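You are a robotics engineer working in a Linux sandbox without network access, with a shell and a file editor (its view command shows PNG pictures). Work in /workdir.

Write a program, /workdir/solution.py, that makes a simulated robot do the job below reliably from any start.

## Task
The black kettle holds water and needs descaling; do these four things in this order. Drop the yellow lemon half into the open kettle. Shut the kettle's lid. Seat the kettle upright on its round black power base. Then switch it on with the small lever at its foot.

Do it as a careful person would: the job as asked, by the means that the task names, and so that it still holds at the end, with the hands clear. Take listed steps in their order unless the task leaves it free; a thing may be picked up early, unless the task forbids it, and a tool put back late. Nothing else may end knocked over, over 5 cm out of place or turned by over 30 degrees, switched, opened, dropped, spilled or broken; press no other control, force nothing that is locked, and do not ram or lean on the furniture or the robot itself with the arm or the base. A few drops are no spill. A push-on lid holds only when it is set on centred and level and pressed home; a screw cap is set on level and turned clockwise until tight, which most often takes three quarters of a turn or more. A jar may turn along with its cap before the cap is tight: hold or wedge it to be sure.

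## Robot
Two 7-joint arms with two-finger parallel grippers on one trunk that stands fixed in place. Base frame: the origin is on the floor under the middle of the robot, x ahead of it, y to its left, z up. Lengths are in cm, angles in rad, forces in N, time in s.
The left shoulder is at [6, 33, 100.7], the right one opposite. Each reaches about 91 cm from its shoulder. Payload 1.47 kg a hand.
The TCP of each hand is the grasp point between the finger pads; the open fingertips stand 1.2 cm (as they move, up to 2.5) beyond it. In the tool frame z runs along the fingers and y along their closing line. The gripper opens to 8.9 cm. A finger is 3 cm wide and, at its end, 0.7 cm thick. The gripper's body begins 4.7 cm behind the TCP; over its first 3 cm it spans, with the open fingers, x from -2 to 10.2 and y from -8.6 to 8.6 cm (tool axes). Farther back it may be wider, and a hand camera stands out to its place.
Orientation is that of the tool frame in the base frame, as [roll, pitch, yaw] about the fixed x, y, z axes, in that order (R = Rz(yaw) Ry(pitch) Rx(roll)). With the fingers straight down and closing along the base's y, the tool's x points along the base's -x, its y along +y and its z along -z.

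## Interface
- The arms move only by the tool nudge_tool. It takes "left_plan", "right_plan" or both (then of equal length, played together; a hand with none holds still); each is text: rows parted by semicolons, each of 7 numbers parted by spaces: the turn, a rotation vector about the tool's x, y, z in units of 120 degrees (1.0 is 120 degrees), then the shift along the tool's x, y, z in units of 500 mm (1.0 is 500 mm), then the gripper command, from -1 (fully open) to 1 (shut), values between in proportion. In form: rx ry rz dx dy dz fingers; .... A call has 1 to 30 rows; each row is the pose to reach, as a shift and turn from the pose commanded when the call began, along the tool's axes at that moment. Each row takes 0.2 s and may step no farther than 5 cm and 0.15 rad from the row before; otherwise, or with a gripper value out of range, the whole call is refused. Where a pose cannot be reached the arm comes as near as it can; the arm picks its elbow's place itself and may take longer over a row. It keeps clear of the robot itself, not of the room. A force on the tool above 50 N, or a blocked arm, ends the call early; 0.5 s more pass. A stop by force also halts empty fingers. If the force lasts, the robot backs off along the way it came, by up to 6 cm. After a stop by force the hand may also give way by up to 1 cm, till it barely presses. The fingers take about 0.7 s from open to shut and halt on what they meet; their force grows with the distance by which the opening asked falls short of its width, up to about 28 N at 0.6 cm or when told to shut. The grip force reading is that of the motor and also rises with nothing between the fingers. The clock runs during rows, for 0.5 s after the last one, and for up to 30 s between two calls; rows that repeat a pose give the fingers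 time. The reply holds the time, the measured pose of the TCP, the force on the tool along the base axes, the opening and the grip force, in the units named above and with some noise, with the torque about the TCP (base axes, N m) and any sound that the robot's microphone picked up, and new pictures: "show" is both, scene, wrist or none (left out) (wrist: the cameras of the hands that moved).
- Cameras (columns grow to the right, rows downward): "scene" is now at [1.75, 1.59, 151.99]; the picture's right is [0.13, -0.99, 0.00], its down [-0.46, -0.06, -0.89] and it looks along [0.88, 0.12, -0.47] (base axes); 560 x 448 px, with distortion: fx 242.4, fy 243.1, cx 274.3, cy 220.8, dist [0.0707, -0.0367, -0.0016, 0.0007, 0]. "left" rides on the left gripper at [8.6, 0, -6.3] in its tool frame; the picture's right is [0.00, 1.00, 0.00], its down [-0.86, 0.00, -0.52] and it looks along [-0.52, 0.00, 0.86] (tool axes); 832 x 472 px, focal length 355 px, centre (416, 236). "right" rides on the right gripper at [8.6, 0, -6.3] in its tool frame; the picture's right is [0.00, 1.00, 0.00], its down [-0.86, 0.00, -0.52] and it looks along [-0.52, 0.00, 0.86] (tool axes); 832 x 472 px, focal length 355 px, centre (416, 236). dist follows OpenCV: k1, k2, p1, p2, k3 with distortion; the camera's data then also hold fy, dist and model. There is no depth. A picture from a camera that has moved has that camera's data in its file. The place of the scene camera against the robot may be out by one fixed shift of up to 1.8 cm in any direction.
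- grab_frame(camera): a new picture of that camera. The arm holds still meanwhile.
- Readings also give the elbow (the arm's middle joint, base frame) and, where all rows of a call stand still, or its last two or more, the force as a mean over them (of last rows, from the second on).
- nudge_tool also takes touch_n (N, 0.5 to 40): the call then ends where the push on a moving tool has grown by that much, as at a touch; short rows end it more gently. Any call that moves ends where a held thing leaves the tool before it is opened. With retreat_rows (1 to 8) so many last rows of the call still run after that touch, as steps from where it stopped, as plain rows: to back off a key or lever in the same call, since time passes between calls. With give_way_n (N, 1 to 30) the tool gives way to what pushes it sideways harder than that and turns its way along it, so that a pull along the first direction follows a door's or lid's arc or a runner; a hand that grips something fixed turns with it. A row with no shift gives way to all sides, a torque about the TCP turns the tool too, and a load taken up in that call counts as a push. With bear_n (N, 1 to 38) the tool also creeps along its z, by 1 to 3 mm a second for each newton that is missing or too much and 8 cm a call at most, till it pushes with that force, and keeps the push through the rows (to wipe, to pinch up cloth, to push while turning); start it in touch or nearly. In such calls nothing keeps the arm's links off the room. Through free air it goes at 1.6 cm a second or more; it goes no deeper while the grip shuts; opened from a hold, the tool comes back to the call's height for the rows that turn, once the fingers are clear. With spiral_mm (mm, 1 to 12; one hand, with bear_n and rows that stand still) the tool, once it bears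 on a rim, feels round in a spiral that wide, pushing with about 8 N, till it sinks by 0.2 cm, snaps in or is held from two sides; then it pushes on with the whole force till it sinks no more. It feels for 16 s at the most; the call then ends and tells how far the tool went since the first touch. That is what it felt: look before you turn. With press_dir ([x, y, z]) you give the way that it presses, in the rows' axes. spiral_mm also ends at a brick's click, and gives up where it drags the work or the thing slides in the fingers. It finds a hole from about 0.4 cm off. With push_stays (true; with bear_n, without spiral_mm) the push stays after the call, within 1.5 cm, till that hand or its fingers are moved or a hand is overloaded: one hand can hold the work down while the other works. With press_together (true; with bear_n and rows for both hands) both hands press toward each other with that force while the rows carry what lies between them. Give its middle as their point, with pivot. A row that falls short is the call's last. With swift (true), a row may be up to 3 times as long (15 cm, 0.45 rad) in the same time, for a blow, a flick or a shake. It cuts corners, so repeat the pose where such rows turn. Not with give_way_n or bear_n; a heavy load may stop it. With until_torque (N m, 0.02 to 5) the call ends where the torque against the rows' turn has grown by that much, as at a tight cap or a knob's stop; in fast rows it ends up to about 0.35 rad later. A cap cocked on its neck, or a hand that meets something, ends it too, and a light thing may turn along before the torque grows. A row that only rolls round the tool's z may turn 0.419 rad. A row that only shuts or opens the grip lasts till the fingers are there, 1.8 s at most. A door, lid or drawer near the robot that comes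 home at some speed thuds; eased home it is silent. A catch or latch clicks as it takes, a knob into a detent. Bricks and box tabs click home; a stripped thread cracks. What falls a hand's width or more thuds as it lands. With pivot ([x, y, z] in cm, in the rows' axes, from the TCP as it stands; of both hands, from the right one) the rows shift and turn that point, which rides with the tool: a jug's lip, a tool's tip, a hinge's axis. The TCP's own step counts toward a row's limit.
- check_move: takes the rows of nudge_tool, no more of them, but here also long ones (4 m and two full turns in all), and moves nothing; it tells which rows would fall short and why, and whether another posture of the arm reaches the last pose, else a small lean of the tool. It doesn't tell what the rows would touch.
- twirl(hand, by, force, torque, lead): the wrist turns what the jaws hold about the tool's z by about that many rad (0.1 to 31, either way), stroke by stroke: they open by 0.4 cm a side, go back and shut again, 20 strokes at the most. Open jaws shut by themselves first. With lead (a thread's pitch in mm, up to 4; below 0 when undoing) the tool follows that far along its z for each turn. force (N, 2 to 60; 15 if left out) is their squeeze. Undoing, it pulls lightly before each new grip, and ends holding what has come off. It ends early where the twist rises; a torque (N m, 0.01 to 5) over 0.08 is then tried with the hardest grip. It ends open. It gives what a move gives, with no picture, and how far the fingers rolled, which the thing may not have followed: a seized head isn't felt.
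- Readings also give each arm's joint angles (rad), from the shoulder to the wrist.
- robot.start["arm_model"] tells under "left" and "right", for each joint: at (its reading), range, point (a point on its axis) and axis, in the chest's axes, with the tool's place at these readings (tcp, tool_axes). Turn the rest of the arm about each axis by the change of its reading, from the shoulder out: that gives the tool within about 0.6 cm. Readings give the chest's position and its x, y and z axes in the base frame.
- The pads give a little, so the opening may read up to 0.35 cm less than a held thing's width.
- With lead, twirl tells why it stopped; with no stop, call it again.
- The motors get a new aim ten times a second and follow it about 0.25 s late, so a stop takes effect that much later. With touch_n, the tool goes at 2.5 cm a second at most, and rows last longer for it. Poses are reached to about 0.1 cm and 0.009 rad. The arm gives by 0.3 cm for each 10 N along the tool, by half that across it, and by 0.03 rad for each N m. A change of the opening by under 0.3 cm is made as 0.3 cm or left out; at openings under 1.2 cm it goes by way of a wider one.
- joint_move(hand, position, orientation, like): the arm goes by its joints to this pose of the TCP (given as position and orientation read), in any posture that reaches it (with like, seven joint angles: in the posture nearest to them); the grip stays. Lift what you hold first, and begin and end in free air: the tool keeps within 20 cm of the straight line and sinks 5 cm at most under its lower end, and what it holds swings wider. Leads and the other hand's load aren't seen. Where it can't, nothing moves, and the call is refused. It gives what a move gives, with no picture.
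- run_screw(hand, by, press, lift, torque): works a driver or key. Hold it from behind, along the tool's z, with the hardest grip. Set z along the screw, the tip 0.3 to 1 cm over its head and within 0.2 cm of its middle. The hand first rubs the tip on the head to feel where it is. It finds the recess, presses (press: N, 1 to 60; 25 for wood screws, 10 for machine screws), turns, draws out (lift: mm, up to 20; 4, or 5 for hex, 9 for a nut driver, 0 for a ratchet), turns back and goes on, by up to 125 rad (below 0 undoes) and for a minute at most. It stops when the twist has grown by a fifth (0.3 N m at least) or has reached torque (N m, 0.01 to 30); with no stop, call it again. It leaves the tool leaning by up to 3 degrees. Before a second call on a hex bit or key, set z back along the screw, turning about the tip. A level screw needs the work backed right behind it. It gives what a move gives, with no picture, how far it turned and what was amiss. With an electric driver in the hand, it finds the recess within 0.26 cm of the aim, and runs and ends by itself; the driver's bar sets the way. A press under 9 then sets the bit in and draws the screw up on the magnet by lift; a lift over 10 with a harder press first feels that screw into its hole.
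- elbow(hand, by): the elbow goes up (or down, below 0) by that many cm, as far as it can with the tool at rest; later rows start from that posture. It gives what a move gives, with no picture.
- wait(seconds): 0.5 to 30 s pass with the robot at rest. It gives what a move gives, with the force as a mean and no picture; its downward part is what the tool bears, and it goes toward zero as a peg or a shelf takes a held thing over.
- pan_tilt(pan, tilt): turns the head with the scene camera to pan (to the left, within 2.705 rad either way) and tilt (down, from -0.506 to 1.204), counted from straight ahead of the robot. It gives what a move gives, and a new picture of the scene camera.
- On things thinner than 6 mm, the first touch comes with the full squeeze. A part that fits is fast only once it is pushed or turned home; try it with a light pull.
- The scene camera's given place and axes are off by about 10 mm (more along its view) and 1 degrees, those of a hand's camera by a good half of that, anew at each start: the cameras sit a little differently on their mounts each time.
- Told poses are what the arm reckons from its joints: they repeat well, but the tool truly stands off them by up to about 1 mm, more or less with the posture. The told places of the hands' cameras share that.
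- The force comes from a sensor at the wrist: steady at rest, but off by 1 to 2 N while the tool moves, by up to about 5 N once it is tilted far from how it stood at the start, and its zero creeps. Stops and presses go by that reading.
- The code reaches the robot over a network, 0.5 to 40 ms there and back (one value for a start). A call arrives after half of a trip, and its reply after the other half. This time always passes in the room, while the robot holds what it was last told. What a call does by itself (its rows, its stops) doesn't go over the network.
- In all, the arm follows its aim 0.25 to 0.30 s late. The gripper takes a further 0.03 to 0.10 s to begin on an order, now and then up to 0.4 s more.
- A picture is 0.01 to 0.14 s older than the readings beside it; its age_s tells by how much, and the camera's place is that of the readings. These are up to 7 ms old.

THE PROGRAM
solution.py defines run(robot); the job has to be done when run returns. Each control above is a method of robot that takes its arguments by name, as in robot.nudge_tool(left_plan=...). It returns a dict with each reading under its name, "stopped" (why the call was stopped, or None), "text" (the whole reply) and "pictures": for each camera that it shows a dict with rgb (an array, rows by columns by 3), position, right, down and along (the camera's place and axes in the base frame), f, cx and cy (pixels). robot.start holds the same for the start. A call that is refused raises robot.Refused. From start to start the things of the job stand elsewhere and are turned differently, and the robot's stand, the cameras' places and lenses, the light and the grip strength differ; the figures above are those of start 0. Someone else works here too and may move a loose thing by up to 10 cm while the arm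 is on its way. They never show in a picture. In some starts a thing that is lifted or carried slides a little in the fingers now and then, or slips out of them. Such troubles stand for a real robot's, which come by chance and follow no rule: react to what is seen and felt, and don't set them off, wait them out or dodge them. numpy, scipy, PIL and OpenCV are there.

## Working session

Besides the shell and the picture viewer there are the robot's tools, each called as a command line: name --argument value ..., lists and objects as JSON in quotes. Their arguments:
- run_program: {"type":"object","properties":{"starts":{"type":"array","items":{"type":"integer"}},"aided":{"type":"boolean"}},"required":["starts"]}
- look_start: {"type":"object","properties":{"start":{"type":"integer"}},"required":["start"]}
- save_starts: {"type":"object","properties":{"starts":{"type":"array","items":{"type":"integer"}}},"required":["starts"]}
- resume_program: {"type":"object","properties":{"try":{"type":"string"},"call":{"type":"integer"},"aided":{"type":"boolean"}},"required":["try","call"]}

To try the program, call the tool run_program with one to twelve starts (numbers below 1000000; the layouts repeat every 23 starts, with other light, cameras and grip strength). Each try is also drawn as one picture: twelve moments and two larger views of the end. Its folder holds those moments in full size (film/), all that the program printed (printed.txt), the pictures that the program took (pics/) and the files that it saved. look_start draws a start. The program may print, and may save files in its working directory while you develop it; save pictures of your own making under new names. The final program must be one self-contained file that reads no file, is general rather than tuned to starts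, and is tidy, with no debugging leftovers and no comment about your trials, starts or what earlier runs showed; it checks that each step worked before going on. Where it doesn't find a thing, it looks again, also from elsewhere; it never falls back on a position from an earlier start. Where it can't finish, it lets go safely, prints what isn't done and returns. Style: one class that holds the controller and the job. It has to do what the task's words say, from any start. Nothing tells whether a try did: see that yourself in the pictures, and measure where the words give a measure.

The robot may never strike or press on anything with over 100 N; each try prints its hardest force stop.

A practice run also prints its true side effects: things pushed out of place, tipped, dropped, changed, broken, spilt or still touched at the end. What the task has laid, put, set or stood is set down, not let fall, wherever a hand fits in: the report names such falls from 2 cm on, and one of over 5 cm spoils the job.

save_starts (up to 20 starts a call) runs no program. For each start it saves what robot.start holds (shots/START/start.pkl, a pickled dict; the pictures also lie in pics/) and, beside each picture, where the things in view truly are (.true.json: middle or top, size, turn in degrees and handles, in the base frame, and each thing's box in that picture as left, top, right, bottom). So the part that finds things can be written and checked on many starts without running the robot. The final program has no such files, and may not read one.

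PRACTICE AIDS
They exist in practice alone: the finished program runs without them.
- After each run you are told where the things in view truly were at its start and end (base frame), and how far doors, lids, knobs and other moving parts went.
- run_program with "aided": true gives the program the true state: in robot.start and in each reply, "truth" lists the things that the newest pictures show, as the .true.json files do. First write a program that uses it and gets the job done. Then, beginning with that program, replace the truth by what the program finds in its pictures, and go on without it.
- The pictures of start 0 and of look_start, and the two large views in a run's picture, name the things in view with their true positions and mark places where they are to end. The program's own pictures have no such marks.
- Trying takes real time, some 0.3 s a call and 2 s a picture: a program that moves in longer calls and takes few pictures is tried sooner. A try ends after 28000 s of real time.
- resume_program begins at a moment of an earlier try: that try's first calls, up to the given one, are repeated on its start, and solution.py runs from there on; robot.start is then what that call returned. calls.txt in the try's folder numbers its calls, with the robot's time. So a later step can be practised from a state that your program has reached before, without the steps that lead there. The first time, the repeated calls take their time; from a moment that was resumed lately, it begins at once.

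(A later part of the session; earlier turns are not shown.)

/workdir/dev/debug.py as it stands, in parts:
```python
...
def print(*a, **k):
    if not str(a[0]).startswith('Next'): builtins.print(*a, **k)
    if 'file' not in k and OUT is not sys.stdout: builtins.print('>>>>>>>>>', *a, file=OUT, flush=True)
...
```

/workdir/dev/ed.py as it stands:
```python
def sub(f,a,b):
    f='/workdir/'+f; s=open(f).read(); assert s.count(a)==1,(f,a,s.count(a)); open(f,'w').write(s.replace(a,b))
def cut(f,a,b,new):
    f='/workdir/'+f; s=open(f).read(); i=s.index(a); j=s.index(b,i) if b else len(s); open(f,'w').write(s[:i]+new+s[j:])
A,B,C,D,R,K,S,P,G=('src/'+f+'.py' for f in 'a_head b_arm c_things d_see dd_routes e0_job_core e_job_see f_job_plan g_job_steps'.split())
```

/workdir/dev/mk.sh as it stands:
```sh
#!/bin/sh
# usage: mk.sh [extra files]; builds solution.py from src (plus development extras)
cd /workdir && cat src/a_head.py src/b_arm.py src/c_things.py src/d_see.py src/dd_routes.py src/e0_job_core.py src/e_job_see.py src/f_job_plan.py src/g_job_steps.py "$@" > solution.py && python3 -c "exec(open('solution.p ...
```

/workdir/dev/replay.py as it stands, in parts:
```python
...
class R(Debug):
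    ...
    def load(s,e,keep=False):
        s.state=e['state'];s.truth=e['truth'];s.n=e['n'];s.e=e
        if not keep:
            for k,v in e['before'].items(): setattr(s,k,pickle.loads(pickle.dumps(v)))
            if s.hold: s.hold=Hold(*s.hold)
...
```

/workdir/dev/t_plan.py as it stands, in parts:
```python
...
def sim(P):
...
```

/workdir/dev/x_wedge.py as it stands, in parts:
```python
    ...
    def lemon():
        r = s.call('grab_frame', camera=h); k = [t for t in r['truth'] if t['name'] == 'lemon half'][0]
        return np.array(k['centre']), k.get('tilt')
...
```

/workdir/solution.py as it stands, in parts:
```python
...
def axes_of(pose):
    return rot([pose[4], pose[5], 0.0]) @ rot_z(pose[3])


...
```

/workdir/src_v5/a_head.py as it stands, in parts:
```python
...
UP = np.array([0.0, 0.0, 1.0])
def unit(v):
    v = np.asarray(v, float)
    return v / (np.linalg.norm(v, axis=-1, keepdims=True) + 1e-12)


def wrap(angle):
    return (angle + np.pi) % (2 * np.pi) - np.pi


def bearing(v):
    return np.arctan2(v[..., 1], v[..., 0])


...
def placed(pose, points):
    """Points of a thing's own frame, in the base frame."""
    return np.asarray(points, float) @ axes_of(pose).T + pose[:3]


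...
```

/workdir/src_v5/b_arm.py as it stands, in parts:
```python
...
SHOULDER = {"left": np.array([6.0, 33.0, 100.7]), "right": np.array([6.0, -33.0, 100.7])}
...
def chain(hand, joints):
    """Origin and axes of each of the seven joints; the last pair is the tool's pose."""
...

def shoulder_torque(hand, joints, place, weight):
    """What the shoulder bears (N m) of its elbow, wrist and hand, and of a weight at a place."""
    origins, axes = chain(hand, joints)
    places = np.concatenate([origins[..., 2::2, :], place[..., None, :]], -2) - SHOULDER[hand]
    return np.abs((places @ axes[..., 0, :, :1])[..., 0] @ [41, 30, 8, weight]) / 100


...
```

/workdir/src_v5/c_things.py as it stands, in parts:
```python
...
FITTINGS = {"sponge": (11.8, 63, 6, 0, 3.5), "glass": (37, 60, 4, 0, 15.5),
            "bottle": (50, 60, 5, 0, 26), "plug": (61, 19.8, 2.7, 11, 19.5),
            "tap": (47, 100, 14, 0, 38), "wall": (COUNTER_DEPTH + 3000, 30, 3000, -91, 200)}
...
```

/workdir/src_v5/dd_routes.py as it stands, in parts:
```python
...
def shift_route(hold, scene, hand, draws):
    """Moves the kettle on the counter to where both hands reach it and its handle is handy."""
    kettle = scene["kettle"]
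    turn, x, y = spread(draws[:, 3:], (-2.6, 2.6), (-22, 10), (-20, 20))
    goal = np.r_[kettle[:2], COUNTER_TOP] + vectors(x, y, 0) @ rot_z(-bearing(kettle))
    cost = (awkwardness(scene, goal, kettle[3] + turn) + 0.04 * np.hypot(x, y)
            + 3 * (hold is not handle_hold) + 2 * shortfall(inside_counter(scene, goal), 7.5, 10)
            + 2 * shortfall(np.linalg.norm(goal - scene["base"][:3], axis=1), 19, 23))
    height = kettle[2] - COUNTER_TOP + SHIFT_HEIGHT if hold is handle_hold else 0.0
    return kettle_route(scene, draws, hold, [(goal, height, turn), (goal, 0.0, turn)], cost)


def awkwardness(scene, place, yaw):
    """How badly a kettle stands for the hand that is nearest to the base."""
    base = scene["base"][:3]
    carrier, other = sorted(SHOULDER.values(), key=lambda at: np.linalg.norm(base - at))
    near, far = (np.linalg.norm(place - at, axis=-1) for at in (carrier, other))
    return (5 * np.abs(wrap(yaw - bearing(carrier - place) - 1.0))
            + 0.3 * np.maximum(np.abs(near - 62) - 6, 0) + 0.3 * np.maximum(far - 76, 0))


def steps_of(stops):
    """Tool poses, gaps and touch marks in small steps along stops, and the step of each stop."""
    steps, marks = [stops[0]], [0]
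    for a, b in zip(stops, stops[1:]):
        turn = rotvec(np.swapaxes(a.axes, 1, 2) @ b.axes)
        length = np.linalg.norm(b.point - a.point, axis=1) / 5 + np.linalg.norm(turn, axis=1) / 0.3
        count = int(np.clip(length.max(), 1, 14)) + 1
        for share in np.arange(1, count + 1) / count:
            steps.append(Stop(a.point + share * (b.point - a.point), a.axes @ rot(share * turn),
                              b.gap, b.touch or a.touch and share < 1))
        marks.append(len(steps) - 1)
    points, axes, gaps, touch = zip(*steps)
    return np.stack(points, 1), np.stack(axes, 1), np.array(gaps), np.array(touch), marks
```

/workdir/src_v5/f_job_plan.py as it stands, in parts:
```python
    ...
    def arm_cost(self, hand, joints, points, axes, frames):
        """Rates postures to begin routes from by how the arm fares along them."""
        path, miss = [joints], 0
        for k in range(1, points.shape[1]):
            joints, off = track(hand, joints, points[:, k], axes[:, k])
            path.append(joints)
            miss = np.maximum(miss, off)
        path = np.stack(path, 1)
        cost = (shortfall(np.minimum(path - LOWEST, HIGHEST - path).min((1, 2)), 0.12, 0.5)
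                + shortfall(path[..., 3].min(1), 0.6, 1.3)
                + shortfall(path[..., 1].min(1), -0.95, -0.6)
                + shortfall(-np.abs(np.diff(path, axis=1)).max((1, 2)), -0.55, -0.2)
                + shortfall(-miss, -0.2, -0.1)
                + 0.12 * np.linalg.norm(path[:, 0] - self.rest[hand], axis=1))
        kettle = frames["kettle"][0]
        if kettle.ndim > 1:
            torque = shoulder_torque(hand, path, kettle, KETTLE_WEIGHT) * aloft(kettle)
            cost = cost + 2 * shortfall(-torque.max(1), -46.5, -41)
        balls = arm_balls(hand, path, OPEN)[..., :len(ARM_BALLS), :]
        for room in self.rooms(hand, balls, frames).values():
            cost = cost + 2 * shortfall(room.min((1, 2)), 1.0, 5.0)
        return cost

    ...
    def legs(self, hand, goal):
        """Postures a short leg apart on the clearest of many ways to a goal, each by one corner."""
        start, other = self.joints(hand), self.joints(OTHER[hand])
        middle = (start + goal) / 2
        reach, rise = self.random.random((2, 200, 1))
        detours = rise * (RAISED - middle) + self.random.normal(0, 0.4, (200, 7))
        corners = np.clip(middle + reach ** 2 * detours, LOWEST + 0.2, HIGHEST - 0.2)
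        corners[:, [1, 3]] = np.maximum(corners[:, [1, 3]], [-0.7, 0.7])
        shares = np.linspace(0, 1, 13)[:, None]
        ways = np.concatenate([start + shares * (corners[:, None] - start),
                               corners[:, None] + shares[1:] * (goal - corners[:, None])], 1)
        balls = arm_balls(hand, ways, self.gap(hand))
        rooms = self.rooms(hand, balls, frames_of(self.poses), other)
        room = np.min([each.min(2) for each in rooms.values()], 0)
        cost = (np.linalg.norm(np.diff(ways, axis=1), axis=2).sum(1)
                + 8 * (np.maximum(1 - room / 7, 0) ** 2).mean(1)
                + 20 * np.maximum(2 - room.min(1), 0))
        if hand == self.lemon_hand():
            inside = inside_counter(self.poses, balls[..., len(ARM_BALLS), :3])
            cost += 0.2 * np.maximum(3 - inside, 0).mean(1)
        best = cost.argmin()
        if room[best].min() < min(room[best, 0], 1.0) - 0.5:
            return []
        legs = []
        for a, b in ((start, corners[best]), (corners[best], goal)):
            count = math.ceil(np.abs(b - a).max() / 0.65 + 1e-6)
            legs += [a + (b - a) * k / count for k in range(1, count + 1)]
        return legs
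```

View /tmp/v.png

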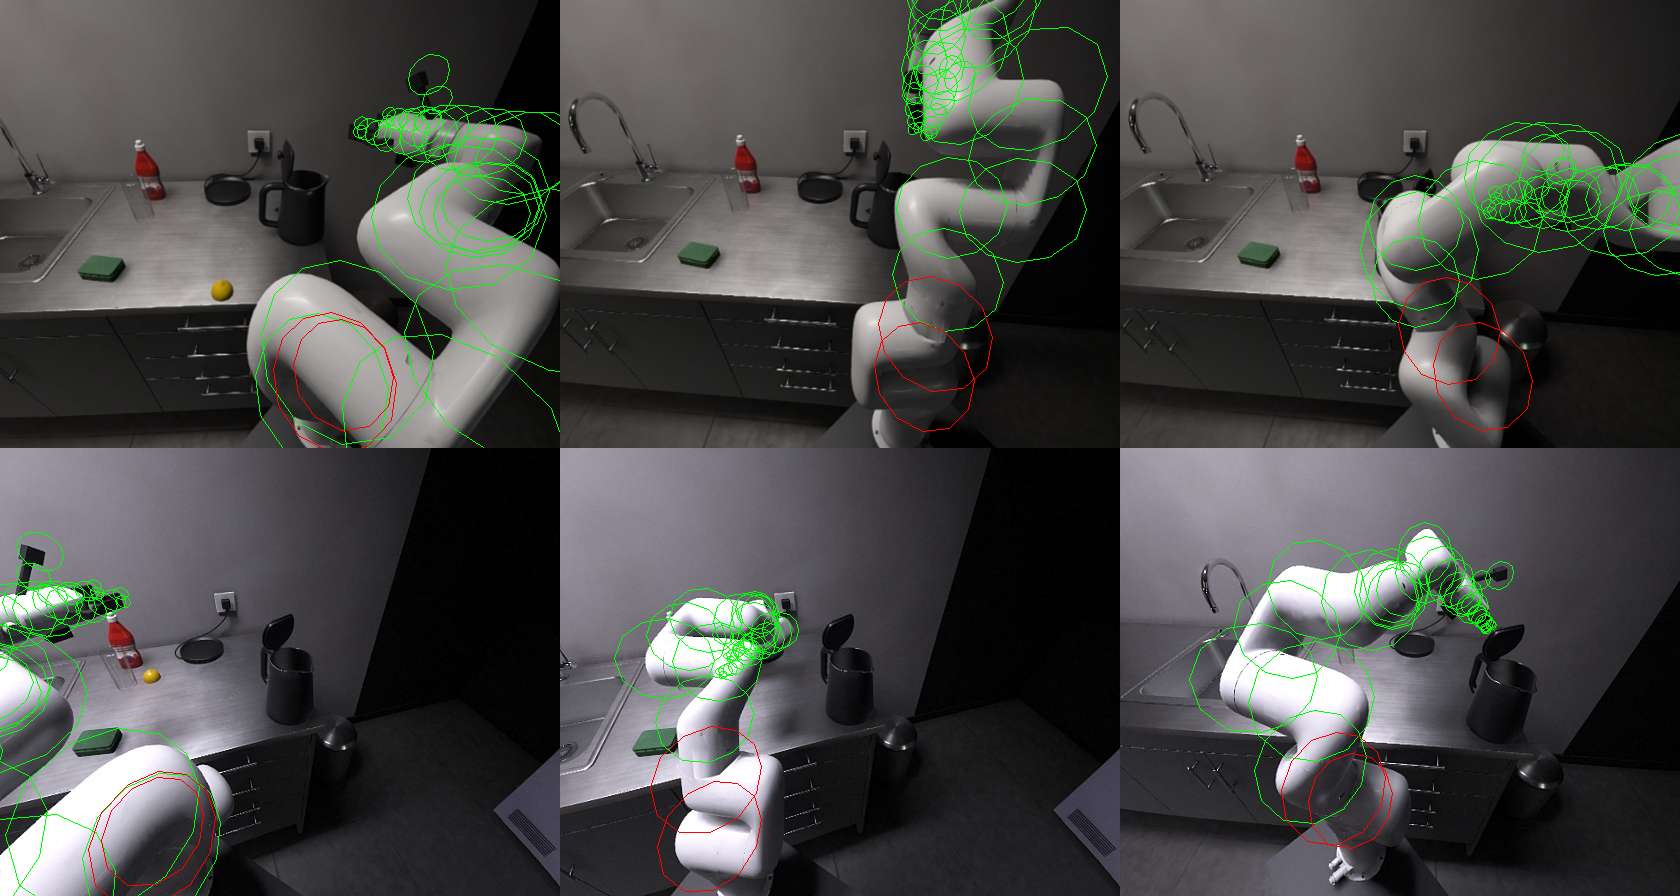

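```bash
cd /workdir && cat > /tmp/e.py <<'E'
exec(open('/workdir/dev/ed.py').read())
sub(B,'''def shoulder_torque(''','''def droop(hand, joints):
    """How far the elbow swings out below the hand; the arm will not keep to such a posture."""
    elbow, wrist, tool = np.moveaxis(chain(hand, joints)[0][..., 2::2, :] - SHOULDER[hand], -2, 0)
    swivel = np.arccos((unit(np.cross(wrist, elbow)) * unit(np.cross(wrist, UP))).sum(-1))
    return np.maximum(np.minimum(swivel - 0.8, (tool[..., 2] - elbow[..., 2] + 3) / 15), 0)


def shoulder_torque(''')
sub(P,'''                + 0.12 * np.linalg.norm(path[:, 0] - self.rest[hand], axis=1))''','''                + 0.12 * np.linalg.norm(path[:, 0] - self.rest[hand], axis=1)
                + 8 * droop(hand, path[:, 0]))''')
sub(P,'''                + 20 * np.maximum(2 - room.min(1), 0))''','''                + 20 * np.maximum(2 - room.min(1), 0) + 30 * droop(hand, ways).mean(1))''')
cut(R,'def awkwardness','def steps_of','''def awkwardness(scene, place, yaw):
    """How badly a kettle stands for the hands that are nearest to the base and to the lemon."""
    carrier, dropper = (min(SHOULDER.values(), key=lambda at: np.linalg.norm(thing[:3] - at))
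                        for thing in (scene["base"], scene.get("lemon", scene["base"])))
    near, far = (np.linalg.norm(place - at, axis=-1) for at in (carrier, dropper))
    return (5 * np.abs(wrap(yaw - bearing(carrier - place) - 1.0))
            + 0.3 * np.maximum(np.abs(near - 62) - 6, 0) + 0.3 * np.maximum(far - 76, 0))


''')
sub(R,'to where both hands reach it and its handle is handy','to where the hands reach it and its handle is handy')
E
python3 /tmp/e.py && dev/mk.sh && nproc && time python3 dev/t_plan.py $(seq 0 22)
```

```text
1555 solution.py
2
0 OK   lemon r 1.3 5.1 lid r 0.8 (0.4) seat l 0.5 lever l 0.3 8s
1 OK   lemon l 1.5 0.5 lid r 0.4 (1.7) seat r 1.7 lever r 0.2 11s
2 OK   lemon l 0.3 0.5 lid l 0.8 (0.8) seat r 0.8 lever r 0.2 7s
3 OK   lemon r 1.1 0.5 lid l 0.6 (428.4) SHIFT(2.8 13.5 12.5 now 10.9)r[-1 2 106] lid l 0.6 (0.6) seat l 0.6 lever l 0.3 31s
4 OK   lemon l 0.4 1.7 lid r 0.3 (1.4) seat l 1.4 lever l 0.4 8s
5 OK   lemon l 0.4 5.2 lid r 0.8 (1.7) seat r 1.7 lever l 0.5 11s
6 OK   lemon l 1.0 0.5 lid r 0.6 (1.4) seat r 1.4 lever r 0.1 10s
7 OK   lemon l 0.5 3.4 lid l inf (inf) SHIFT(inf inf 14.2 now 24.5)r[-21 5 100] lid l 0.5 (1.0) seat l 1.0 lever l 0.3 23s
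8 OK   lemon l 0.2 0.5 lid r 0.6 (1.1) seat r 1.2 lever r 0.4 8s
9 OK   lemon r 1.2 1.4 lid r 0.7 (2.3) seat r 2.3 lever l 0.5 11s
10 OK   lemon l 7.1 1.9 lid l 0.7 (2.6) seat r 2.6 lever r 0.4 8s
11 OK   lemon r 1.4 0.5 lid r 0.7 (1.4) seat r 1.4 lever l 0.7 11s
12 OK   lemon l 0.3 1.8 lid r 0.6 (1.8) seat l 2.0 lever l 0.4 8s
13 OK   lemon l 0.2 0.8 lid r 0.6 (2.2) seat r 2.1 lever r 0.5 14s
14 OK   lemon l 0.2 0.8 lid r 2.0 (321.6) SHIFT(9.5 inf 10.1 now 14.2)r[-3 7 -78] lid r 0.6 (1.0) seat l 1.0 lever l 0.2 24s
15 OK   lemon r 0.2 0.5 lid r 0.8 (106.7) SHIFT(7.8 15.3 12.2 now 14.3)r[8 -1 91] lid r 0.7 (0.8) seat r 0.8 lever r 0.2 24s
16 OK   lemon r 1.7 0.5 lid l 0.5 (315.9) SHIFT(2.4 12.5 13.0 now 10.4)r[2 0 107] lid l 0.6 (1.2) seat l 1.1 lever l 0.5 22s
17 OK   lemon r 0.8 4.3 lid r 0.7 (0.5) seat l 0.5 lever l 0.1 9s
18 OK   lemon r 1.2 8.0 lid r 2.3 (inf) SHIFT(inf 6.2 inf now 17.1)r[-19 19 23] lid l 0.5 (0.7) seat l 0.6 lever l 0.4 21s
19 OK   lemon l 0.6 0.7 lid l 0.6 (2.1) seat l 2.1 lever l 0.9 9s
20 OK   lemon l 0.6 3.3 lid l 0.4 (3.1) seat r 3.2 lever l 1.6 9s
21 OK   lemon l 1.0 0.7 lid l 0.7 (2.9) seat l 3.3 lever l 0.4 7s
22 OK   lemon l 0.5 2.7 lid r 0.4 (1.3) seat l 1.3 lever l 0.5 11s
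real	2m35.175s
user	4m48.645s
sys	0m12.487s
```

```bash
cd /workdir && cat > /tmp/t.py <<'E'
import pickle
exec(open('/workdir/solution.py').read())
np.set_printoptions(precision=0, suppress=True, linewidth=190)
S=pickle.load(open('/workdir/dev/scenes.pkl','rb'))
for s in sorted(S):
    P=S[s]; c=P['counter']; own=lambda p:((p[:3]-c[:3])@axes_of(c))[:2]
    r=own(np.zeros(3))
    print(s,'robot',r,'%4.0f'%-np.degrees(c[3]),'K',own(P['kettle']),'%4.0f'%np.degrees(wrap(P['kettle'][3]-c[3])),'B',own(P['base']),'L',own(P['lemon']),
      'KB %.0f KL %.0f BL %.0f'%tuple(np.linalg.norm(P[a][:2]-P[b][:2]) for a,b in (('kettle','base'),('kettle','lemon'),('base','lemon'))),
      'reach',np.array([min(np.linalg.norm(P[n][:2]-sh[:2]) for sh in SHOULDER.values()) for n in ('kettle','base','lemon')]))
E
python3 /tmp/t.py
```

```text
0 robot [-48.  21.]   -0 K [27. 10.] -179 B [37. 26.] L [12. 50.] KB 19 KL 43 BL 34 reach [73. 83. 54.]
1 robot [-13. -20.]   45 K [11. 28.]  -71 B [53. 27.] L [28. 64.] KB 42 KL 40 BL 45 reach [47. 76. 83.]
2 robot [-48.  21.]   -0 K [11. 31.]  -94 B [32. 20.] L [10. 46.] KB 23 KL 15 BL 34 reach [57. 80. 52.]
3 robot [-48.  25.]   -0 K [12. 25.]   82 B [40. 38.] L [ 9. 47.] KB 30 KL 22 BL 32 reach [63. 84. 52.]
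4 robot [-48.  25.]   -0 K [18. 14.] -130 B [46. 45.] L [25. 35.] KB 42 KL 22 BL 23 reach [64. 89. 71.]
5 robot [-48.  25.]   -0 K [10. 10.]   89 B [37. 26.] L [24. 67.] KB 32 KL 59 BL 44 reach [55. 85. 66.]
6 robot [-13. -20.]   45 K [16. 21.]   40 B [51. 20.] L [ 4. 47.] KB 35 KL 28 BL 54 reach [50. 69. 53.]
7 robot [-48.  25.]   -0 K [30.  7.]    8 B [22. 30.] L [31. 49.] KB 25 KL 42 BL 20 reach [73. 70. 74.]
8 robot [-48.  30.]   -0 K [12. 32.]  -90 B [41. 13.] L [21. 59.] KB 34 KL 29 BL 50 reach [63. 85. 63.]
9 robot [-53.  30.]   -0 K [24. 13.]  -66 B [33. 39.] L [ 4. 47.] KB 27 KL 39 BL 30 reach [74. 84. 53.]
10 robot [-28. -25.]   45 K [12. 30.]  -92 B [51. 24.] L [23. 57.] KB 39 KL 29 BL 42 reach [65. 85. 88.]
11 robot [-53.  25.]   -0 K [ 7. 11.]   96 B [28. 12.] L [17. 33.] KB 22 KL 24 BL 24 reach [57. 78. 68.]
12 robot [-53.  20.]   -0 K [14. 27.] -136 B [41. 40.] L [10. 47.] KB 30 KL 21 BL 31 reach [67. 89. 58.]
13 robot [-48.  25.]   -0 K [17. 12.]  -89 B [44. 17.] L [15. 31.] KB 27 KL 19 BL 32 reach [63. 89. 63.]
14 robot [-48.  20.]   -0 K [18. 12.]  -14 B [36. 37.] L [18. 30.] KB 32 KL 18 BL 20 reach [65. 80. 64.]
15 robot [-48.  25.]   45 K [28.  6.]   97 B [52. 32.] L [ 3. 30.] KB 35 KL 34 BL 48 reach [48. 77. 34.]
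16 robot [-48.  25.]   -0 K [ 9. 28.]   87 B [42. 34.] L [ 4. 51.] KB 34 KL 24 BL 42 reach [59. 88. 47.]
17 robot [-48.  25.]   -0 K [19.  7.] -179 B [32. 40.] L [10. 44.] KB 35 KL 38 BL 23 reach [63. 76. 53.]
18 robot [-48.  25.]   -0 K [41.  7.] -173 B [41. 39.] L [ 3. 50.] KB 32 KL 57 BL 39 reach [84. 85. 46.]
19 robot [-13. -20.]   45 K [13. 22.]   92 B [50. 16.] L [20. 51.] KB 38 KL 30 BL 47 reach [47. 65. 67.]
20 robot [-48.  20.]   -0 K [11. 24.]  108 B [43. 16.] L [32. 41.] KB 33 KL 27 BL 28 reach [61. 90. 75.]
21 robot [-48.  25.]  -45 K [10.  8.]   25 B [52. 33.] L [39. 52.] KB 49 KL 53 BL 23 reach [47. 73. 60.]
22 robot [-48.  25.]   -0 K [18. 11.] -141 B [45. 39.] L [28. 38.] KB 38 KL 28 BL 17 reach [63. 89. 73.]
```

```bash
cd /workdir && cat > dev/t_syn.py <<'E'
import sys
src=open('/workdir/dev/t_plan.py').read().split('def one(s)')[0]
exec(src)
def scene(seed):
    r=np.random.default_rng(seed); c=S[int(r.integers(23))]['counter']
    while True:
        k,b,l=(placed(c,[r.uniform(*x),r.uniform(*y),0]) for x,y in (((7,42),(6,33)),((20,53),(11,46)),((3,40),(29,68))))
        d=lambda p,q:np.linalg.norm(p[:2]-q[:2]); reach=lambda p:min(d(p,s) for s in SHOULDER.values())
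        own=(l-c[:3])@axes_of(c)
        if d(k,b)>19 and d(k,l)>15 and d(b,l)>16 and reach(k)<85 and reach(b)<90 and reach(l)<88 and all(np.hypot(own[0]-f[0],own[1]-f[1])>f[2]+5 for f in (FITTINGS['sponge'],FITTINGS['glass'],FITTINGS['bottle'])): break
    return dict(counter=c.copy(),kettle=np.r_[k,r.uniform(-np.pi,np.pi),0,0],base=np.r_[b,0,0,0],lemon=np.r_[l,0,0,0])
def one(s):
    P=scene(s); t0=time.time(); o=sim(P)
    return f'{s} '+o+' %.0fs'%(time.time()-t0)+('' if o.startswith('OK') and o.count('SHIFT')<2 else '\n     '+str({k:v[[0,1,3]] for k,v in P.items()}))
if __name__=='__main__':
    from multiprocessing import Pool
    with Pool(2) as p:
        for o in p.imap(one,list(map(int,sys.argv[1:]))): print(o,flush=True)
E
timeout 570 python3 dev/t_syn.py $(seq 0 59) > /tmp/syn1.txt; cut -c1-330 /tmp/syn1.txt | grep -v '^[0-9]* OK[^S]*$' ; wc -l /tmp/syn1.txt
```

```text
2 OK   lemon l 0.5 1.0 lid l 0.8 (218.5) SHIFT(111.4 15.9 5.1 now 12.2)l[9 -3 -141] lid r 0.6 (1.6) seat r 1.7 lever r 0.1 21s
4 OK   lemon l 0.2 2.9 lid l 0.6 (270.4) SHIFT(2.1 5.6 13.2 now 9.2)r[-3 -9 98] lid l 0.7 (1.0) seat l 1.0 lever l 0.2 27s
7 OK   lemon l 0.2 0.6 lid l 8.5 (inf) SHIFT(inf inf 9.1 now 10.4)l[-9 -12 -75] lid l 0.7 (0.8) seat l 0.8 lever l 0.4 18s
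9 OK   lemon l 0.4 inf SHIFT(4.9 inf inf now 15.9)r[-17 6 -49] lemon l 0.4 2.7 lid r 0.6 (0.7) seat l 0.6 lever l 0.2 22s
12 OK   lemon l 0.2 5.3 lid r 0.6 (inf) SHIFT(1.2 5.0 inf now 7.5)r[-13 2 55] lid l 0.6 (1.3) seat l 1.3 lever l 0.4 20s
14 OK   lemon l 0.2 0.5 lid r 1.0 (213.7) SHIFT(6.4 inf 9.1 now 11.8)r[7 -7 -91] lid r 0.9 (1.6) seat l 1.8 lever l 0.6 19s
16 OK   lemon l 0.5 1.6 lid l 0.9 (7.0) seat r 337.9 SHIFT(6.2 inf now 14.4)r[3 12 129] seat l 1.2 lever l 0.6 17s
19 OK   lemon r 0.8 0.4 lid l 0.7 (121.9) SHIFT(9.7 inf 8.3 now 12.6)r[-2 2 -100] lid r 0.5 (1.5) seat r 1.3 lever r 0.4 17s
25 OK   lemon r 1.1 5.6 lid r 0.5 (inf) SHIFT(2.2 5.0 inf now 11.1)r[-11 6 54] lid l 0.6 (0.7) seat l 0.7 lever l 0.4 18s
33 OK   lemon l 0.9 0.9 lid r 1.2 (inf) SHIFT(7.6 inf 10.2 now 15.0)r[4 15 -72] lid r 0.9 (2.9) seat l 2.8 lever l 0.4 20s
38 OK   lemon r 0.5 2.0 lid r 1.5 (inf) SHIFT(7.1 inf inf now 23.7)r[-19 16 75] lid r 0.5 (1.0) seat l 1.0 lever l 0.4 21s
40 OK   lemon l 0.4 0.8 lid r 1.0 (8.3) SHIFT(6.2 inf 10.4 now 13.7)r[-1 12 -78] lid r 0.8 (0.9) seat l 0.9 lever l 0.3 21s
43 OK   lemon r 1.1 0.8 lid l inf (inf) SHIFT(inf inf 15.5 now 24.3)r[-17 15 -38] lid r 0.7 (2.2) seat r 2.2 lever l 0.5 17s
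45 OK   lemon l 0.3 1.2 lid l 0.4 (212.1) SHIFT(325.5 10.2 11.6 now 13.5)l[15 -5 71] lid l 0.6 (0.6) seat l 0.7 lever l 0.1 22s
46 OK   lemon r 1.6 0.6 lid r 0.8 (inf) SHIFT(3.0 6.6 14.2 now 10.1)r[0 4 99] lid l 0.6 (1.2) seat l 1.1 lever l 0.4 23s
48 OK   lemon r 1.3 0.5 lid r 1.0 (inf) SHIFT(2.9 inf 12.6 now 13.5)r[-8 19 126] lid l 0.6 (1.7) seat l 1.6 lever l 0.5 22s
50 OK   lemon l 0.6 1.0 lid l 0.6 (inf) SHIFT(7.8 inf 13.7 now 14.3)l[1 -0 101] lid l 0.6 (3.7) seat l 3.6 lever l 0.5 22s
53 OK   lemon r 1.8 1.6 lid r 0.8 (inf) SHIFT(1.4 9.7 inf now 16.4)r[-19 7 90] lid l 0.6 (1.8) seat l 1.8 lever l 0.4 20s
57 OK   lemon l 0.3 1.3 lid l 0.5 (216.8) SHIFT(3.4 12.9 11.1 now 11.7)r[1 3 136] lid l 0.6 (1.3) seat r 1.4 lever l 0.5 26s
60 /tmp/syn1.txt
```

```bash
cd /workdir && dev/mk.sh dev/debug.py
```

```text
1626 solution.py
```

run_program --starts '[245,268,271,256,260,267,269,263,253,258,270,274]' --aided true

```text
start 245: the program ran to its end; ended at 275 s after 215 calls; force stops 0; side effects: none; picture: runs/045_start245/film.png
truly, at the start (base frame, cm): lemon half middle [39.6, -33.2, 93.0], turned -78.0 degrees; kettle middle [42.5, -64.3, 100.8], turned 52.0 degrees; kettle lid middle [43.7, -62.6, 116.6], turned to 81.8 degrees (shut 0.0, open 82.0); kettle base top [75.8, -65.2, 92.7], turned -141.0 degrees; kettle switch middle [51.5, -68.4, 93.2], turned to 0.0 degrees (shut 0.0, open 14.0)
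truly, at the end (base frame, cm): kettle middle [72.7, -65.3, 102.4], turned 178.0 degrees; kettle lid middle [75.5, -65.5, 112.5], turned to -0.0 degrees (shut 0.0, open 82.0); kettle switch middle [70.8, -55.7, 93.9], turned to 14.0 degrees (shut 0.0, open 14.0)
truly, parts that move: kettle lid turns from 0 (shut) to 82 (open) degrees: 81.8 at the start, -0 to 81.9 on the way, -0 at the end; kettle switch turns from 0 (shut) to 14 (open) degrees: 0 at the start, 0 to 14 on the way, 14 at the end; top sink unit drawer slides from 0 (shut) to 475 (open) mm: 0 at the start, 0 to 0 on the way, 0 at the end; second sink unit drawer slides from 0 (shut) to 475 (open) mm: 0 at the start, 0 to 0 on the way, 0 at the end
Done.

start 268: the program ran to its end; ended at 281 s after 214 calls; force stops 0; side effects: none; picture: runs/045_start268/film.png
truly, at the start (base frame, cm): lemon half middle [39.6, -33.2, 93.0], turned -78.0 degrees; kettle middle [42.5, -64.3, 100.8], turned 52.0 degrees; kettle lid middle [43.7, -62.6, 116.6], turned to 81.8 degrees (shut 0.0, open 82.0); kettle base top [75.8, -65.2, 92.7], turned -141.0 degrees; kettle switch middle [51.5, -68.4, 93.2], turned to 0.0 degrees (shut 0.0, open 14.0)
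truly, at the end (base frame, cm): kettle middle [72.7, -65.2, 102.4], turned 178.0 degrees; kettle lid middle [75.5, -65.3, 112.5], turned to -0.0 degrees (shut 0.0, open 82.0); kettle switch middle [70.6, -55.6, 93.9], turned to 14.0 degrees (shut 0.0, open 14.0)
truly, parts that move: kettle lid turns from 0 (shut) to 82 (open) degrees: 81.8 at the start, -0 to 81.9 on the way, -0 at the end; kettle switch turns from 0 (shut) to 14 (open) degrees: 0 at the start, 0 to 14 on the way, 14 at the end; top sink unit drawer slides from 0 (shut) to 475 (open) mm: 0 at the start, 0 to 0 on the way, 0 at the end; second sink unit drawer slides from 0 (shut) to 475 (open) mm: 0 at the start, 0 to 0 on the way, 0 at the end
Done.

start 271: the program ran to its end; ended at 242 s after 191 calls; force stops 0; side effects: none; picture: runs/045_start271/film.png
truly, at the start (base frame, cm): lemon half middle [51.3, 25.2, 93.0], turned -68.0 degrees; kettle middle [85.9, -18.0, 100.8], turned -173.0 degrees; kettle lid middle [83.7, -18.4, 116.6], turned to 81.8 degrees (shut 0.0, open 82.0); kettle base top [88.9, 14.3, 92.7], turned -113.0 degrees; kettle switch middle [82.3, -8.8, 93.2], turned to 0.0 degrees (shut 0.0, open 14.0)
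truly, at the end (base frame, cm): kettle middle [86.6, 12.3, 102.4], turned -141.0 degrees; kettle lid middle [88.8, 14.0, 112.5], turned to -0.0 degrees (shut 0.0, open 82.0); kettle switch middle [78.7, 18.2, 93.9], turned to 14.0 degrees (shut 0.0, open 14.0); sponge middle [59.8, 38.0, 92.6]
truly, parts that move: kettle lid turns from 0 (shut) to 82 (open) degrees: 81.8 at the start, -0 to 81.8 on the way, -0 at the end; kettle switch turns from 0 (shut) to 14 (open) degrees: 0 at the start, 0 to 14 on the way, 14 at the end; top sink unit drawer slides from 0 (shut) to 475 (open) mm: 0 at the start, 0 to 0 on the way, 0 at the end; second sink unit drawer slides from 0 (shut) to 475 (open) mm: 0 at the start, 0 to 0 on the way, 0 at the end; tap spout turns from 0 (shut) to 60 (open) degrees: 0 at the start, 0 to 0 on the way, 0 at the end
Done.

start 256: the program ran to its end; ended at 288 s after 214 calls; force stops 0; side effects: none; picture: runs/045_start256/film.png
truly, at the start (base frame, cm): lemon half middle [57.0, 22.1, 93.0], turned 32.0 degrees; kettle middle [60.7, 3.6, 100.8], turned 82.0 degrees; kettle lid middle [60.9, 5.7, 116.6], turned to 81.8 degrees (shut 0.0, open 82.0); kettle base top [87.7, 13.5, 92.7], turned 173.0 degrees
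truly, at the end (base frame, cm): kettle middle [85.2, 12.3, 102.4], turned -148.0 degrees; kettle lid middle [87.6, 13.7, 112.5], turned to -0.0 degrees (shut 0.0, open 82.0); kettle switch middle [78.1, 19.2, 93.8], turned to 14.0 degrees (shut 0.0, open 14.0); sponge middle [59.8, 38.0, 92.6]
truly, parts that move: kettle lid turns from 0 (shut) to 82 (open) degrees: 81.8 at the start, -0 to 81.9 on the way, -0 at the end; kettle switch turns from 0 (shut) to 14 (open) degrees: 0 at the start, 0 to 14 on the way, 14 at the end; top sink unit drawer slides from 0 (shut) to 475 (open) mm: 0 at the start, 0 to 0 on the way, 0 at the end; second sink unit drawer slides from 0 (shut) to 475 (open) mm: 0 at the start, 0 to 0 on the way, 0 at the end; tap spout turns from 0 (shut) to 60 (open) degrees: 0 at the start, 0 to 0 on the way, 0 at the end
Done.

start 260: the program ran to its end; ended at 291 s after 234 calls; force stops 0; side effects: none; picture: runs/045_start260/film.png
truly, at the start (base frame, cm): lemon half middle [79.1, 23.7, 93.0], turned 87.0 degrees; kettle middle [80.9, -17.7, 100.8], turned 8.0 degrees; kettle lid middle [83.0, -17.3, 116.6], turned to 81.8 degrees (shut 0.0, open 82.0); kettle base top [70.1, 5.5, 92.7], turned 166.0 degrees; kettle switch middle [84.6, -26.9, 93.2], turned to 0.0 degrees (shut 0.0, open 14.0)
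truly, at the end (base frame, cm): kettle middle [68.5, 8.1, 102.4], turned 120.0 degrees; kettle lid middle [69.8, 5.7, 112.5], turned to -0.0 degrees (shut 0.0, open 82.0); kettle switch middle [75.6, 14.9, 93.9], turned to 14.0 degrees (shut 0.0, open 14.0); sponge middle [59.8, 38.0, 92.6]
truly, parts that move: kettle lid turns from 0 (shut) to 82 (open) degrees: 81.8 at the start, -0 to 81.9 on the way, -0 at the end; kettle switch turns from 0 (shut) to 14 (open) degrees: 0 at the start, 0 to 14 on the way, 14 at the end; top sink unit drawer slides from 0 (shut) to 475 (open) mm: 0 at the start, 0 to 0 on the way, 0 at the end; second sink unit drawer slides from 0 (shut) to 475 (open) mm: 0 at the start, 0 to 0 on the way, 0 at the end
Done.

start 267: the program ran to its end; ended at 281 s after 203 calls; force stops 0; side effects: none; picture: runs/045_start267/film.png
truly, at the start (base frame, cm): lemon half middle [66.3, 10.2, 93.0], turned -175.0 degrees; kettle middle [69.2, -9.0, 100.8], turned -14.0 degrees; kettle lid middle [71.4, -9.5, 116.6], turned to 81.8 degrees (shut 0.0, open 82.0); kettle base top [84.5, 17.4, 92.7], turned 139.0 degrees; kettle switch middle [69.3, -18.9, 93.2], turned to 0.0 degrees (shut 0.0, open 14.0)
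truly, at the end (base frame, cm): kettle middle [84.3, 14.4, 102.4], turned -94.0 degrees; kettle lid middle [84.6, 17.1, 112.5], turned to -0.0 degrees (shut 0.0, open 82.0); kettle switch middle [74.6, 12.7, 93.9], turned to 14.0 degrees (shut 0.0, open 14.0); sponge middle [59.8, 43.0, 92.6]
truly, parts that move: kettle lid turns from 0 (shut) to 82 (open) degrees: 81.8 at the start, -0 to 81.9 on the way, -0 at the end; kettle switch turns from 0 (shut) to 14 (open) degrees: 0 at the start, 0 to 14 on the way, 14 at the end; top sink unit drawer slides from 0 (shut) to 475 (open) mm: 0 at the start, 0 to 0 on the way, 0 at the end; second sink unit drawer slides from 0 (shut) to 475 (open) mm: 0 at the start, 0 to 0 on the way, 0 at the end; third sink unit drawer slides from 0 (shut) to 475 (open) mm: 0 at the start, 0 to 0 on the way, 0 at the end
Done.

start 269: the program ran to its end; ended at 293 s after 217 calls; force stops 0; side effects: none; picture: runs/045_start269/film.png
truly, at the start (base frame, cm): lemon half middle [52.1, 26.3, 93.0], turned -174.0 degrees; kettle middle [56.8, 5.8, 100.8], turned 87.0 degrees; kettle lid middle [56.8, 8.0, 116.6], turned to 81.8 degrees (shut 0.0, open 82.0); kettle base top [90.2, 9.0, 92.7], turned 92.0 degrees; kettle switch middle [66.5, 7.7, 93.2], turned to 0.0 degrees (shut 0.0, open 14.0)
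truly, at the end (base frame, cm): kettle middle [87.1, 7.9, 102.4], turned -159.0 degrees; kettle lid middle [89.7, 8.8, 112.5], turned to -0.0 degrees (shut 0.0, open 82.0); kettle switch middle [81.5, 16.0, 93.9], turned to 14.0 degrees (shut 0.0, open 14.0); sponge middle [59.8, 38.0, 92.6]
truly, parts that move: kettle lid turns from 0 (shut) to 82 (open) degrees: 81.8 at the start, -0 to 82 on the way, -0 at the end; kettle switch turns from 0 (shut) to 14 (open) degrees: 0 at the start, 0 to 14 on the way, 14 at the end; top sink unit drawer slides from 0 (shut) to 475 (open) mm: 0 at the start, 0 to 0 on the way, 0 at the end; second sink unit drawer slides from 0 (shut) to 475 (open) mm: 0 at the start, 0 to 0 on the way, 0 at the end; tap spout turns from 0 (shut) to 60 (open) degrees: 0 at the start, 0 to 0 on the way, 0 at the end
Done.

start 263: the program ran to its end; ended at 403 s after 314 calls; force stops 0; side effects: none; picture: runs/045_start263/film.png
truly, at the start (base frame, cm): lemon half middle [93.7, 21.4, 93.0], turned -3.0 degrees; kettle middle [64.5, 8.5, 100.8], turned -137.0 degrees; kettle lid middle [63.0, 7.0, 116.6], turned to 81.8 degrees (shut 0.0, open 82.0); kettle base top [90.2, -20.8, 92.7], turned 60.0 degrees; kettle switch middle [56.2, 13.9, 93.2], turned to 0.0 degrees (shut 0.0, open 14.0)
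truly, at the end (base frame, cm): kettle middle [88.3, -23.0, 102.4], turned -123.0 degrees; kettle lid middle [89.9, -20.7, 112.5], turned to -0.0 degrees (shut 0.0, open 82.0); kettle switch middle [79.0, -19.7, 93.9], turned to 14.0 degrees (shut 0.0, open 14.0)
truly, parts that move: kettle lid turns from 0 (shut) to 82 (open) degrees: 81.8 at the start, -0 to 81.9 on the way, -0 at the end; kettle switch turns from 0 (shut) to 14 (open) degrees: 0 at the start, 0 to 14 on the way, 14 at the end; top sink unit drawer slides from 0 (shut) to 475 (open) mm: 0 at the start, 0 to 0 on the way, 0 at the end; second sink unit drawer slides from 0 (shut) to 475 (open) mm: 0 at the start, 0 to 0 on the way, 0 at the end
Setback: the right arm finds no way.
Done.

start 253: the program ran to its end; ended at 185 s after 154 calls; force stops 0; side effects: none; picture: runs/045_start253/film.png
truly, at the start (base frame, cm): lemon half middle [60.2, 29.9, 93.0], turned -132.0 degrees; kettle middle [72.2, -10.4, 100.8], turned -179.0 degrees; kettle lid middle [70.0, -10.5, 116.6], turned to 81.8 degrees (shut 0.0, open 82.0); kettle base top [84.7, 5.9, 92.7], turned -82.0 degrees; kettle switch middle [69.5, -0.8, 93.2], turned to 0.0 degrees (shut 0.0, open 14.0)
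truly, at the end (base frame, cm): kettle middle [82.0, 4.7, 102.4], turned -159.0 degrees; kettle lid middle [84.7, 5.6, 112.5], turned to -0.0 degrees (shut 0.0, open 82.0); kettle switch middle [76.4, 12.7, 93.9], turned to 14.0 degrees (shut 0.0, open 14.0); sponge middle [59.8, 43.0, 92.6]
truly, parts that move: kettle lid turns from 0 (shut) to 82 (open) degrees: 81.8 at the start, -0 to 81.8 on the way, -0 at the end; kettle switch turns from 0 (shut) to 14 (open) degrees: 0 at the start, 0 to 14 on the way, 14 at the end; top sink unit drawer slides from 0 (shut) to 475 (open) mm: 0 at the start, 0 to 0 on the way, 0 at the end; second sink unit drawer slides from 0 (shut) to 475 (open) mm: 0 at the start, 0 to 0 on the way, 0 at the end
Done.

start 258: the program ran to its end; ended at 214 s after 173 calls; force stops 0; side effects: none; picture: runs/045_start258/film.png
truly, at the start (base frame, cm): lemon half middle [71.3, 42.4, 93.0], turned -127.0 degrees; kettle middle [57.7, -12.1, 100.8], turned 89.0 degrees; kettle lid middle [57.7, -9.9, 116.6], turned to 81.8 degrees (shut 0.0, open 82.0); kettle base top [84.7, 0.9, 92.7], turned -101.0 degrees; kettle switch middle [67.4, -9.9, 93.2], turned to 0.0 degrees (shut 0.0, open 14.0)
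truly, at the end (base frame, cm): kettle middle [82.1, 1.9, 102.4], turned 165.0 degrees; kettle lid middle [84.8, 1.1, 112.5], turned to -0.0 degrees (shut 0.0, open 82.0); kettle switch middle [82.3, 11.7, 93.9], turned to 14.0 degrees (shut 0.0, open 14.0); sponge middle [59.8, 38.0, 92.6]
truly, parts that move: kettle lid turns from 0 (shut) to 82 (open) degrees: 81.8 at the start, -0 to 81.8 on the way, -0 at the end; kettle switch turns from 0 (shut) to 14 (open) degrees: 0 at the start, 0 to 14 on the way, 14 at the end; top sink unit drawer slides from 0 (shut) to 475 (open) mm: 0 at the start, 0 to 0 on the way, 0 at the end; second sink unit drawer slides from 0 (shut) to 475 (open) mm: 0 at the start, 0 to 0 on the way, 0 at the end
Done.

start 270: the program ran to its end; ended at 194 s after 154 calls; force stops 0; side effects: none; picture: runs/045_start270/film.png
truly, at the start (base frame, cm): lemon half middle [57.6, 19.3, 93.0], turned 156.0 degrees; kettle middle [63.7, -18.0, 100.8], turned -179.0 degrees; kettle lid middle [61.5, -18.1, 116.6], turned to 81.8 degrees (shut 0.0, open 82.0); kettle base top [80.1, 14.7, 92.7], turned -173.0 degrees; kettle switch middle [61.1, -8.4, 93.2], turned to 0.0 degrees (shut 0.0, open 14.0)
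truly, at the end (base frame, cm): kettle middle [77.1, 13.9, 102.4], turned -168.0 degrees; kettle lid middle [79.8, 14.5, 112.5], turned to -0.0 degrees (shut 0.0, open 82.0); kettle switch middle [72.8, 22.7, 93.9], turned to 14.0 degrees (shut 0.0, open 14.0); sponge middle [59.8, 38.0, 92.6]
truly, parts that move: kettle lid turns from 0 (shut) to 82 (open) degrees: 81.8 at the start, -0 to 81.8 on the way, -0 at the end; kettle switch turns from 0 (shut) to 14 (open) degrees: 0 at the start, 0 to 14 on the way, 14 at the end; top sink unit drawer slides from 0 (shut) to 475 (open) mm: 0 at the start, 0 to 0 on the way, 0 at the end; second sink unit drawer slides from 0 (shut) to 475 (open) mm: 0 at the start, 0 to 0 on the way, 0 at the end
Done.

start 274: the program ran to its end; ended at 284 s after 226 calls; force stops 0; side effects: none; picture: runs/045_start274/film.png
truly, at the start (base frame, cm): lemon half middle [42.2, 80.5, 93.0], turned 140.0 degrees; kettle middle [53.8, 32.0, 100.8], turned 70.0 degrees; kettle lid middle [54.5, 34.1, 116.6], turned to 81.8 degrees (shut 0.0, open 82.0); kettle base top [64.8, 76.1, 92.7], turned -19.0 degrees
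truly, at the end (base frame, cm): kettle middle [61.3, 75.1, 102.4], turned -164.0 degrees; kettle lid middle [64.0, 75.9, 112.5], turned to -0.0 degrees (shut 0.0, open 82.0); kettle switch middle [56.4, 83.7, 93.9], turned to 14.0 degrees (shut 0.0, open 14.0); sponge middle [15.4, 69.2, 92.6]; used highball glass middle [35.3, 84.9, 98.5], turned -135.0 degrees
truly, parts that move: kettle lid turns from 0 (shut) to 82 (open) degrees: 81.8 at the start, -0 to 81.8 on the way, -0 at the end; kettle switch turns from 0 (shut) to 14 (open) degrees: 0 at the start, 0 to 14 on the way, 14 at the end; top sink unit drawer slides from 0 (shut) to 475 (open) mm: 0 at the start, 0 to 0 on the way, 0 at the end; second sink unit drawer slides from 0 (shut) to 475 (open) mm: 0 at the start, 0 to 0 on the way, 0 at the end
Done.
```

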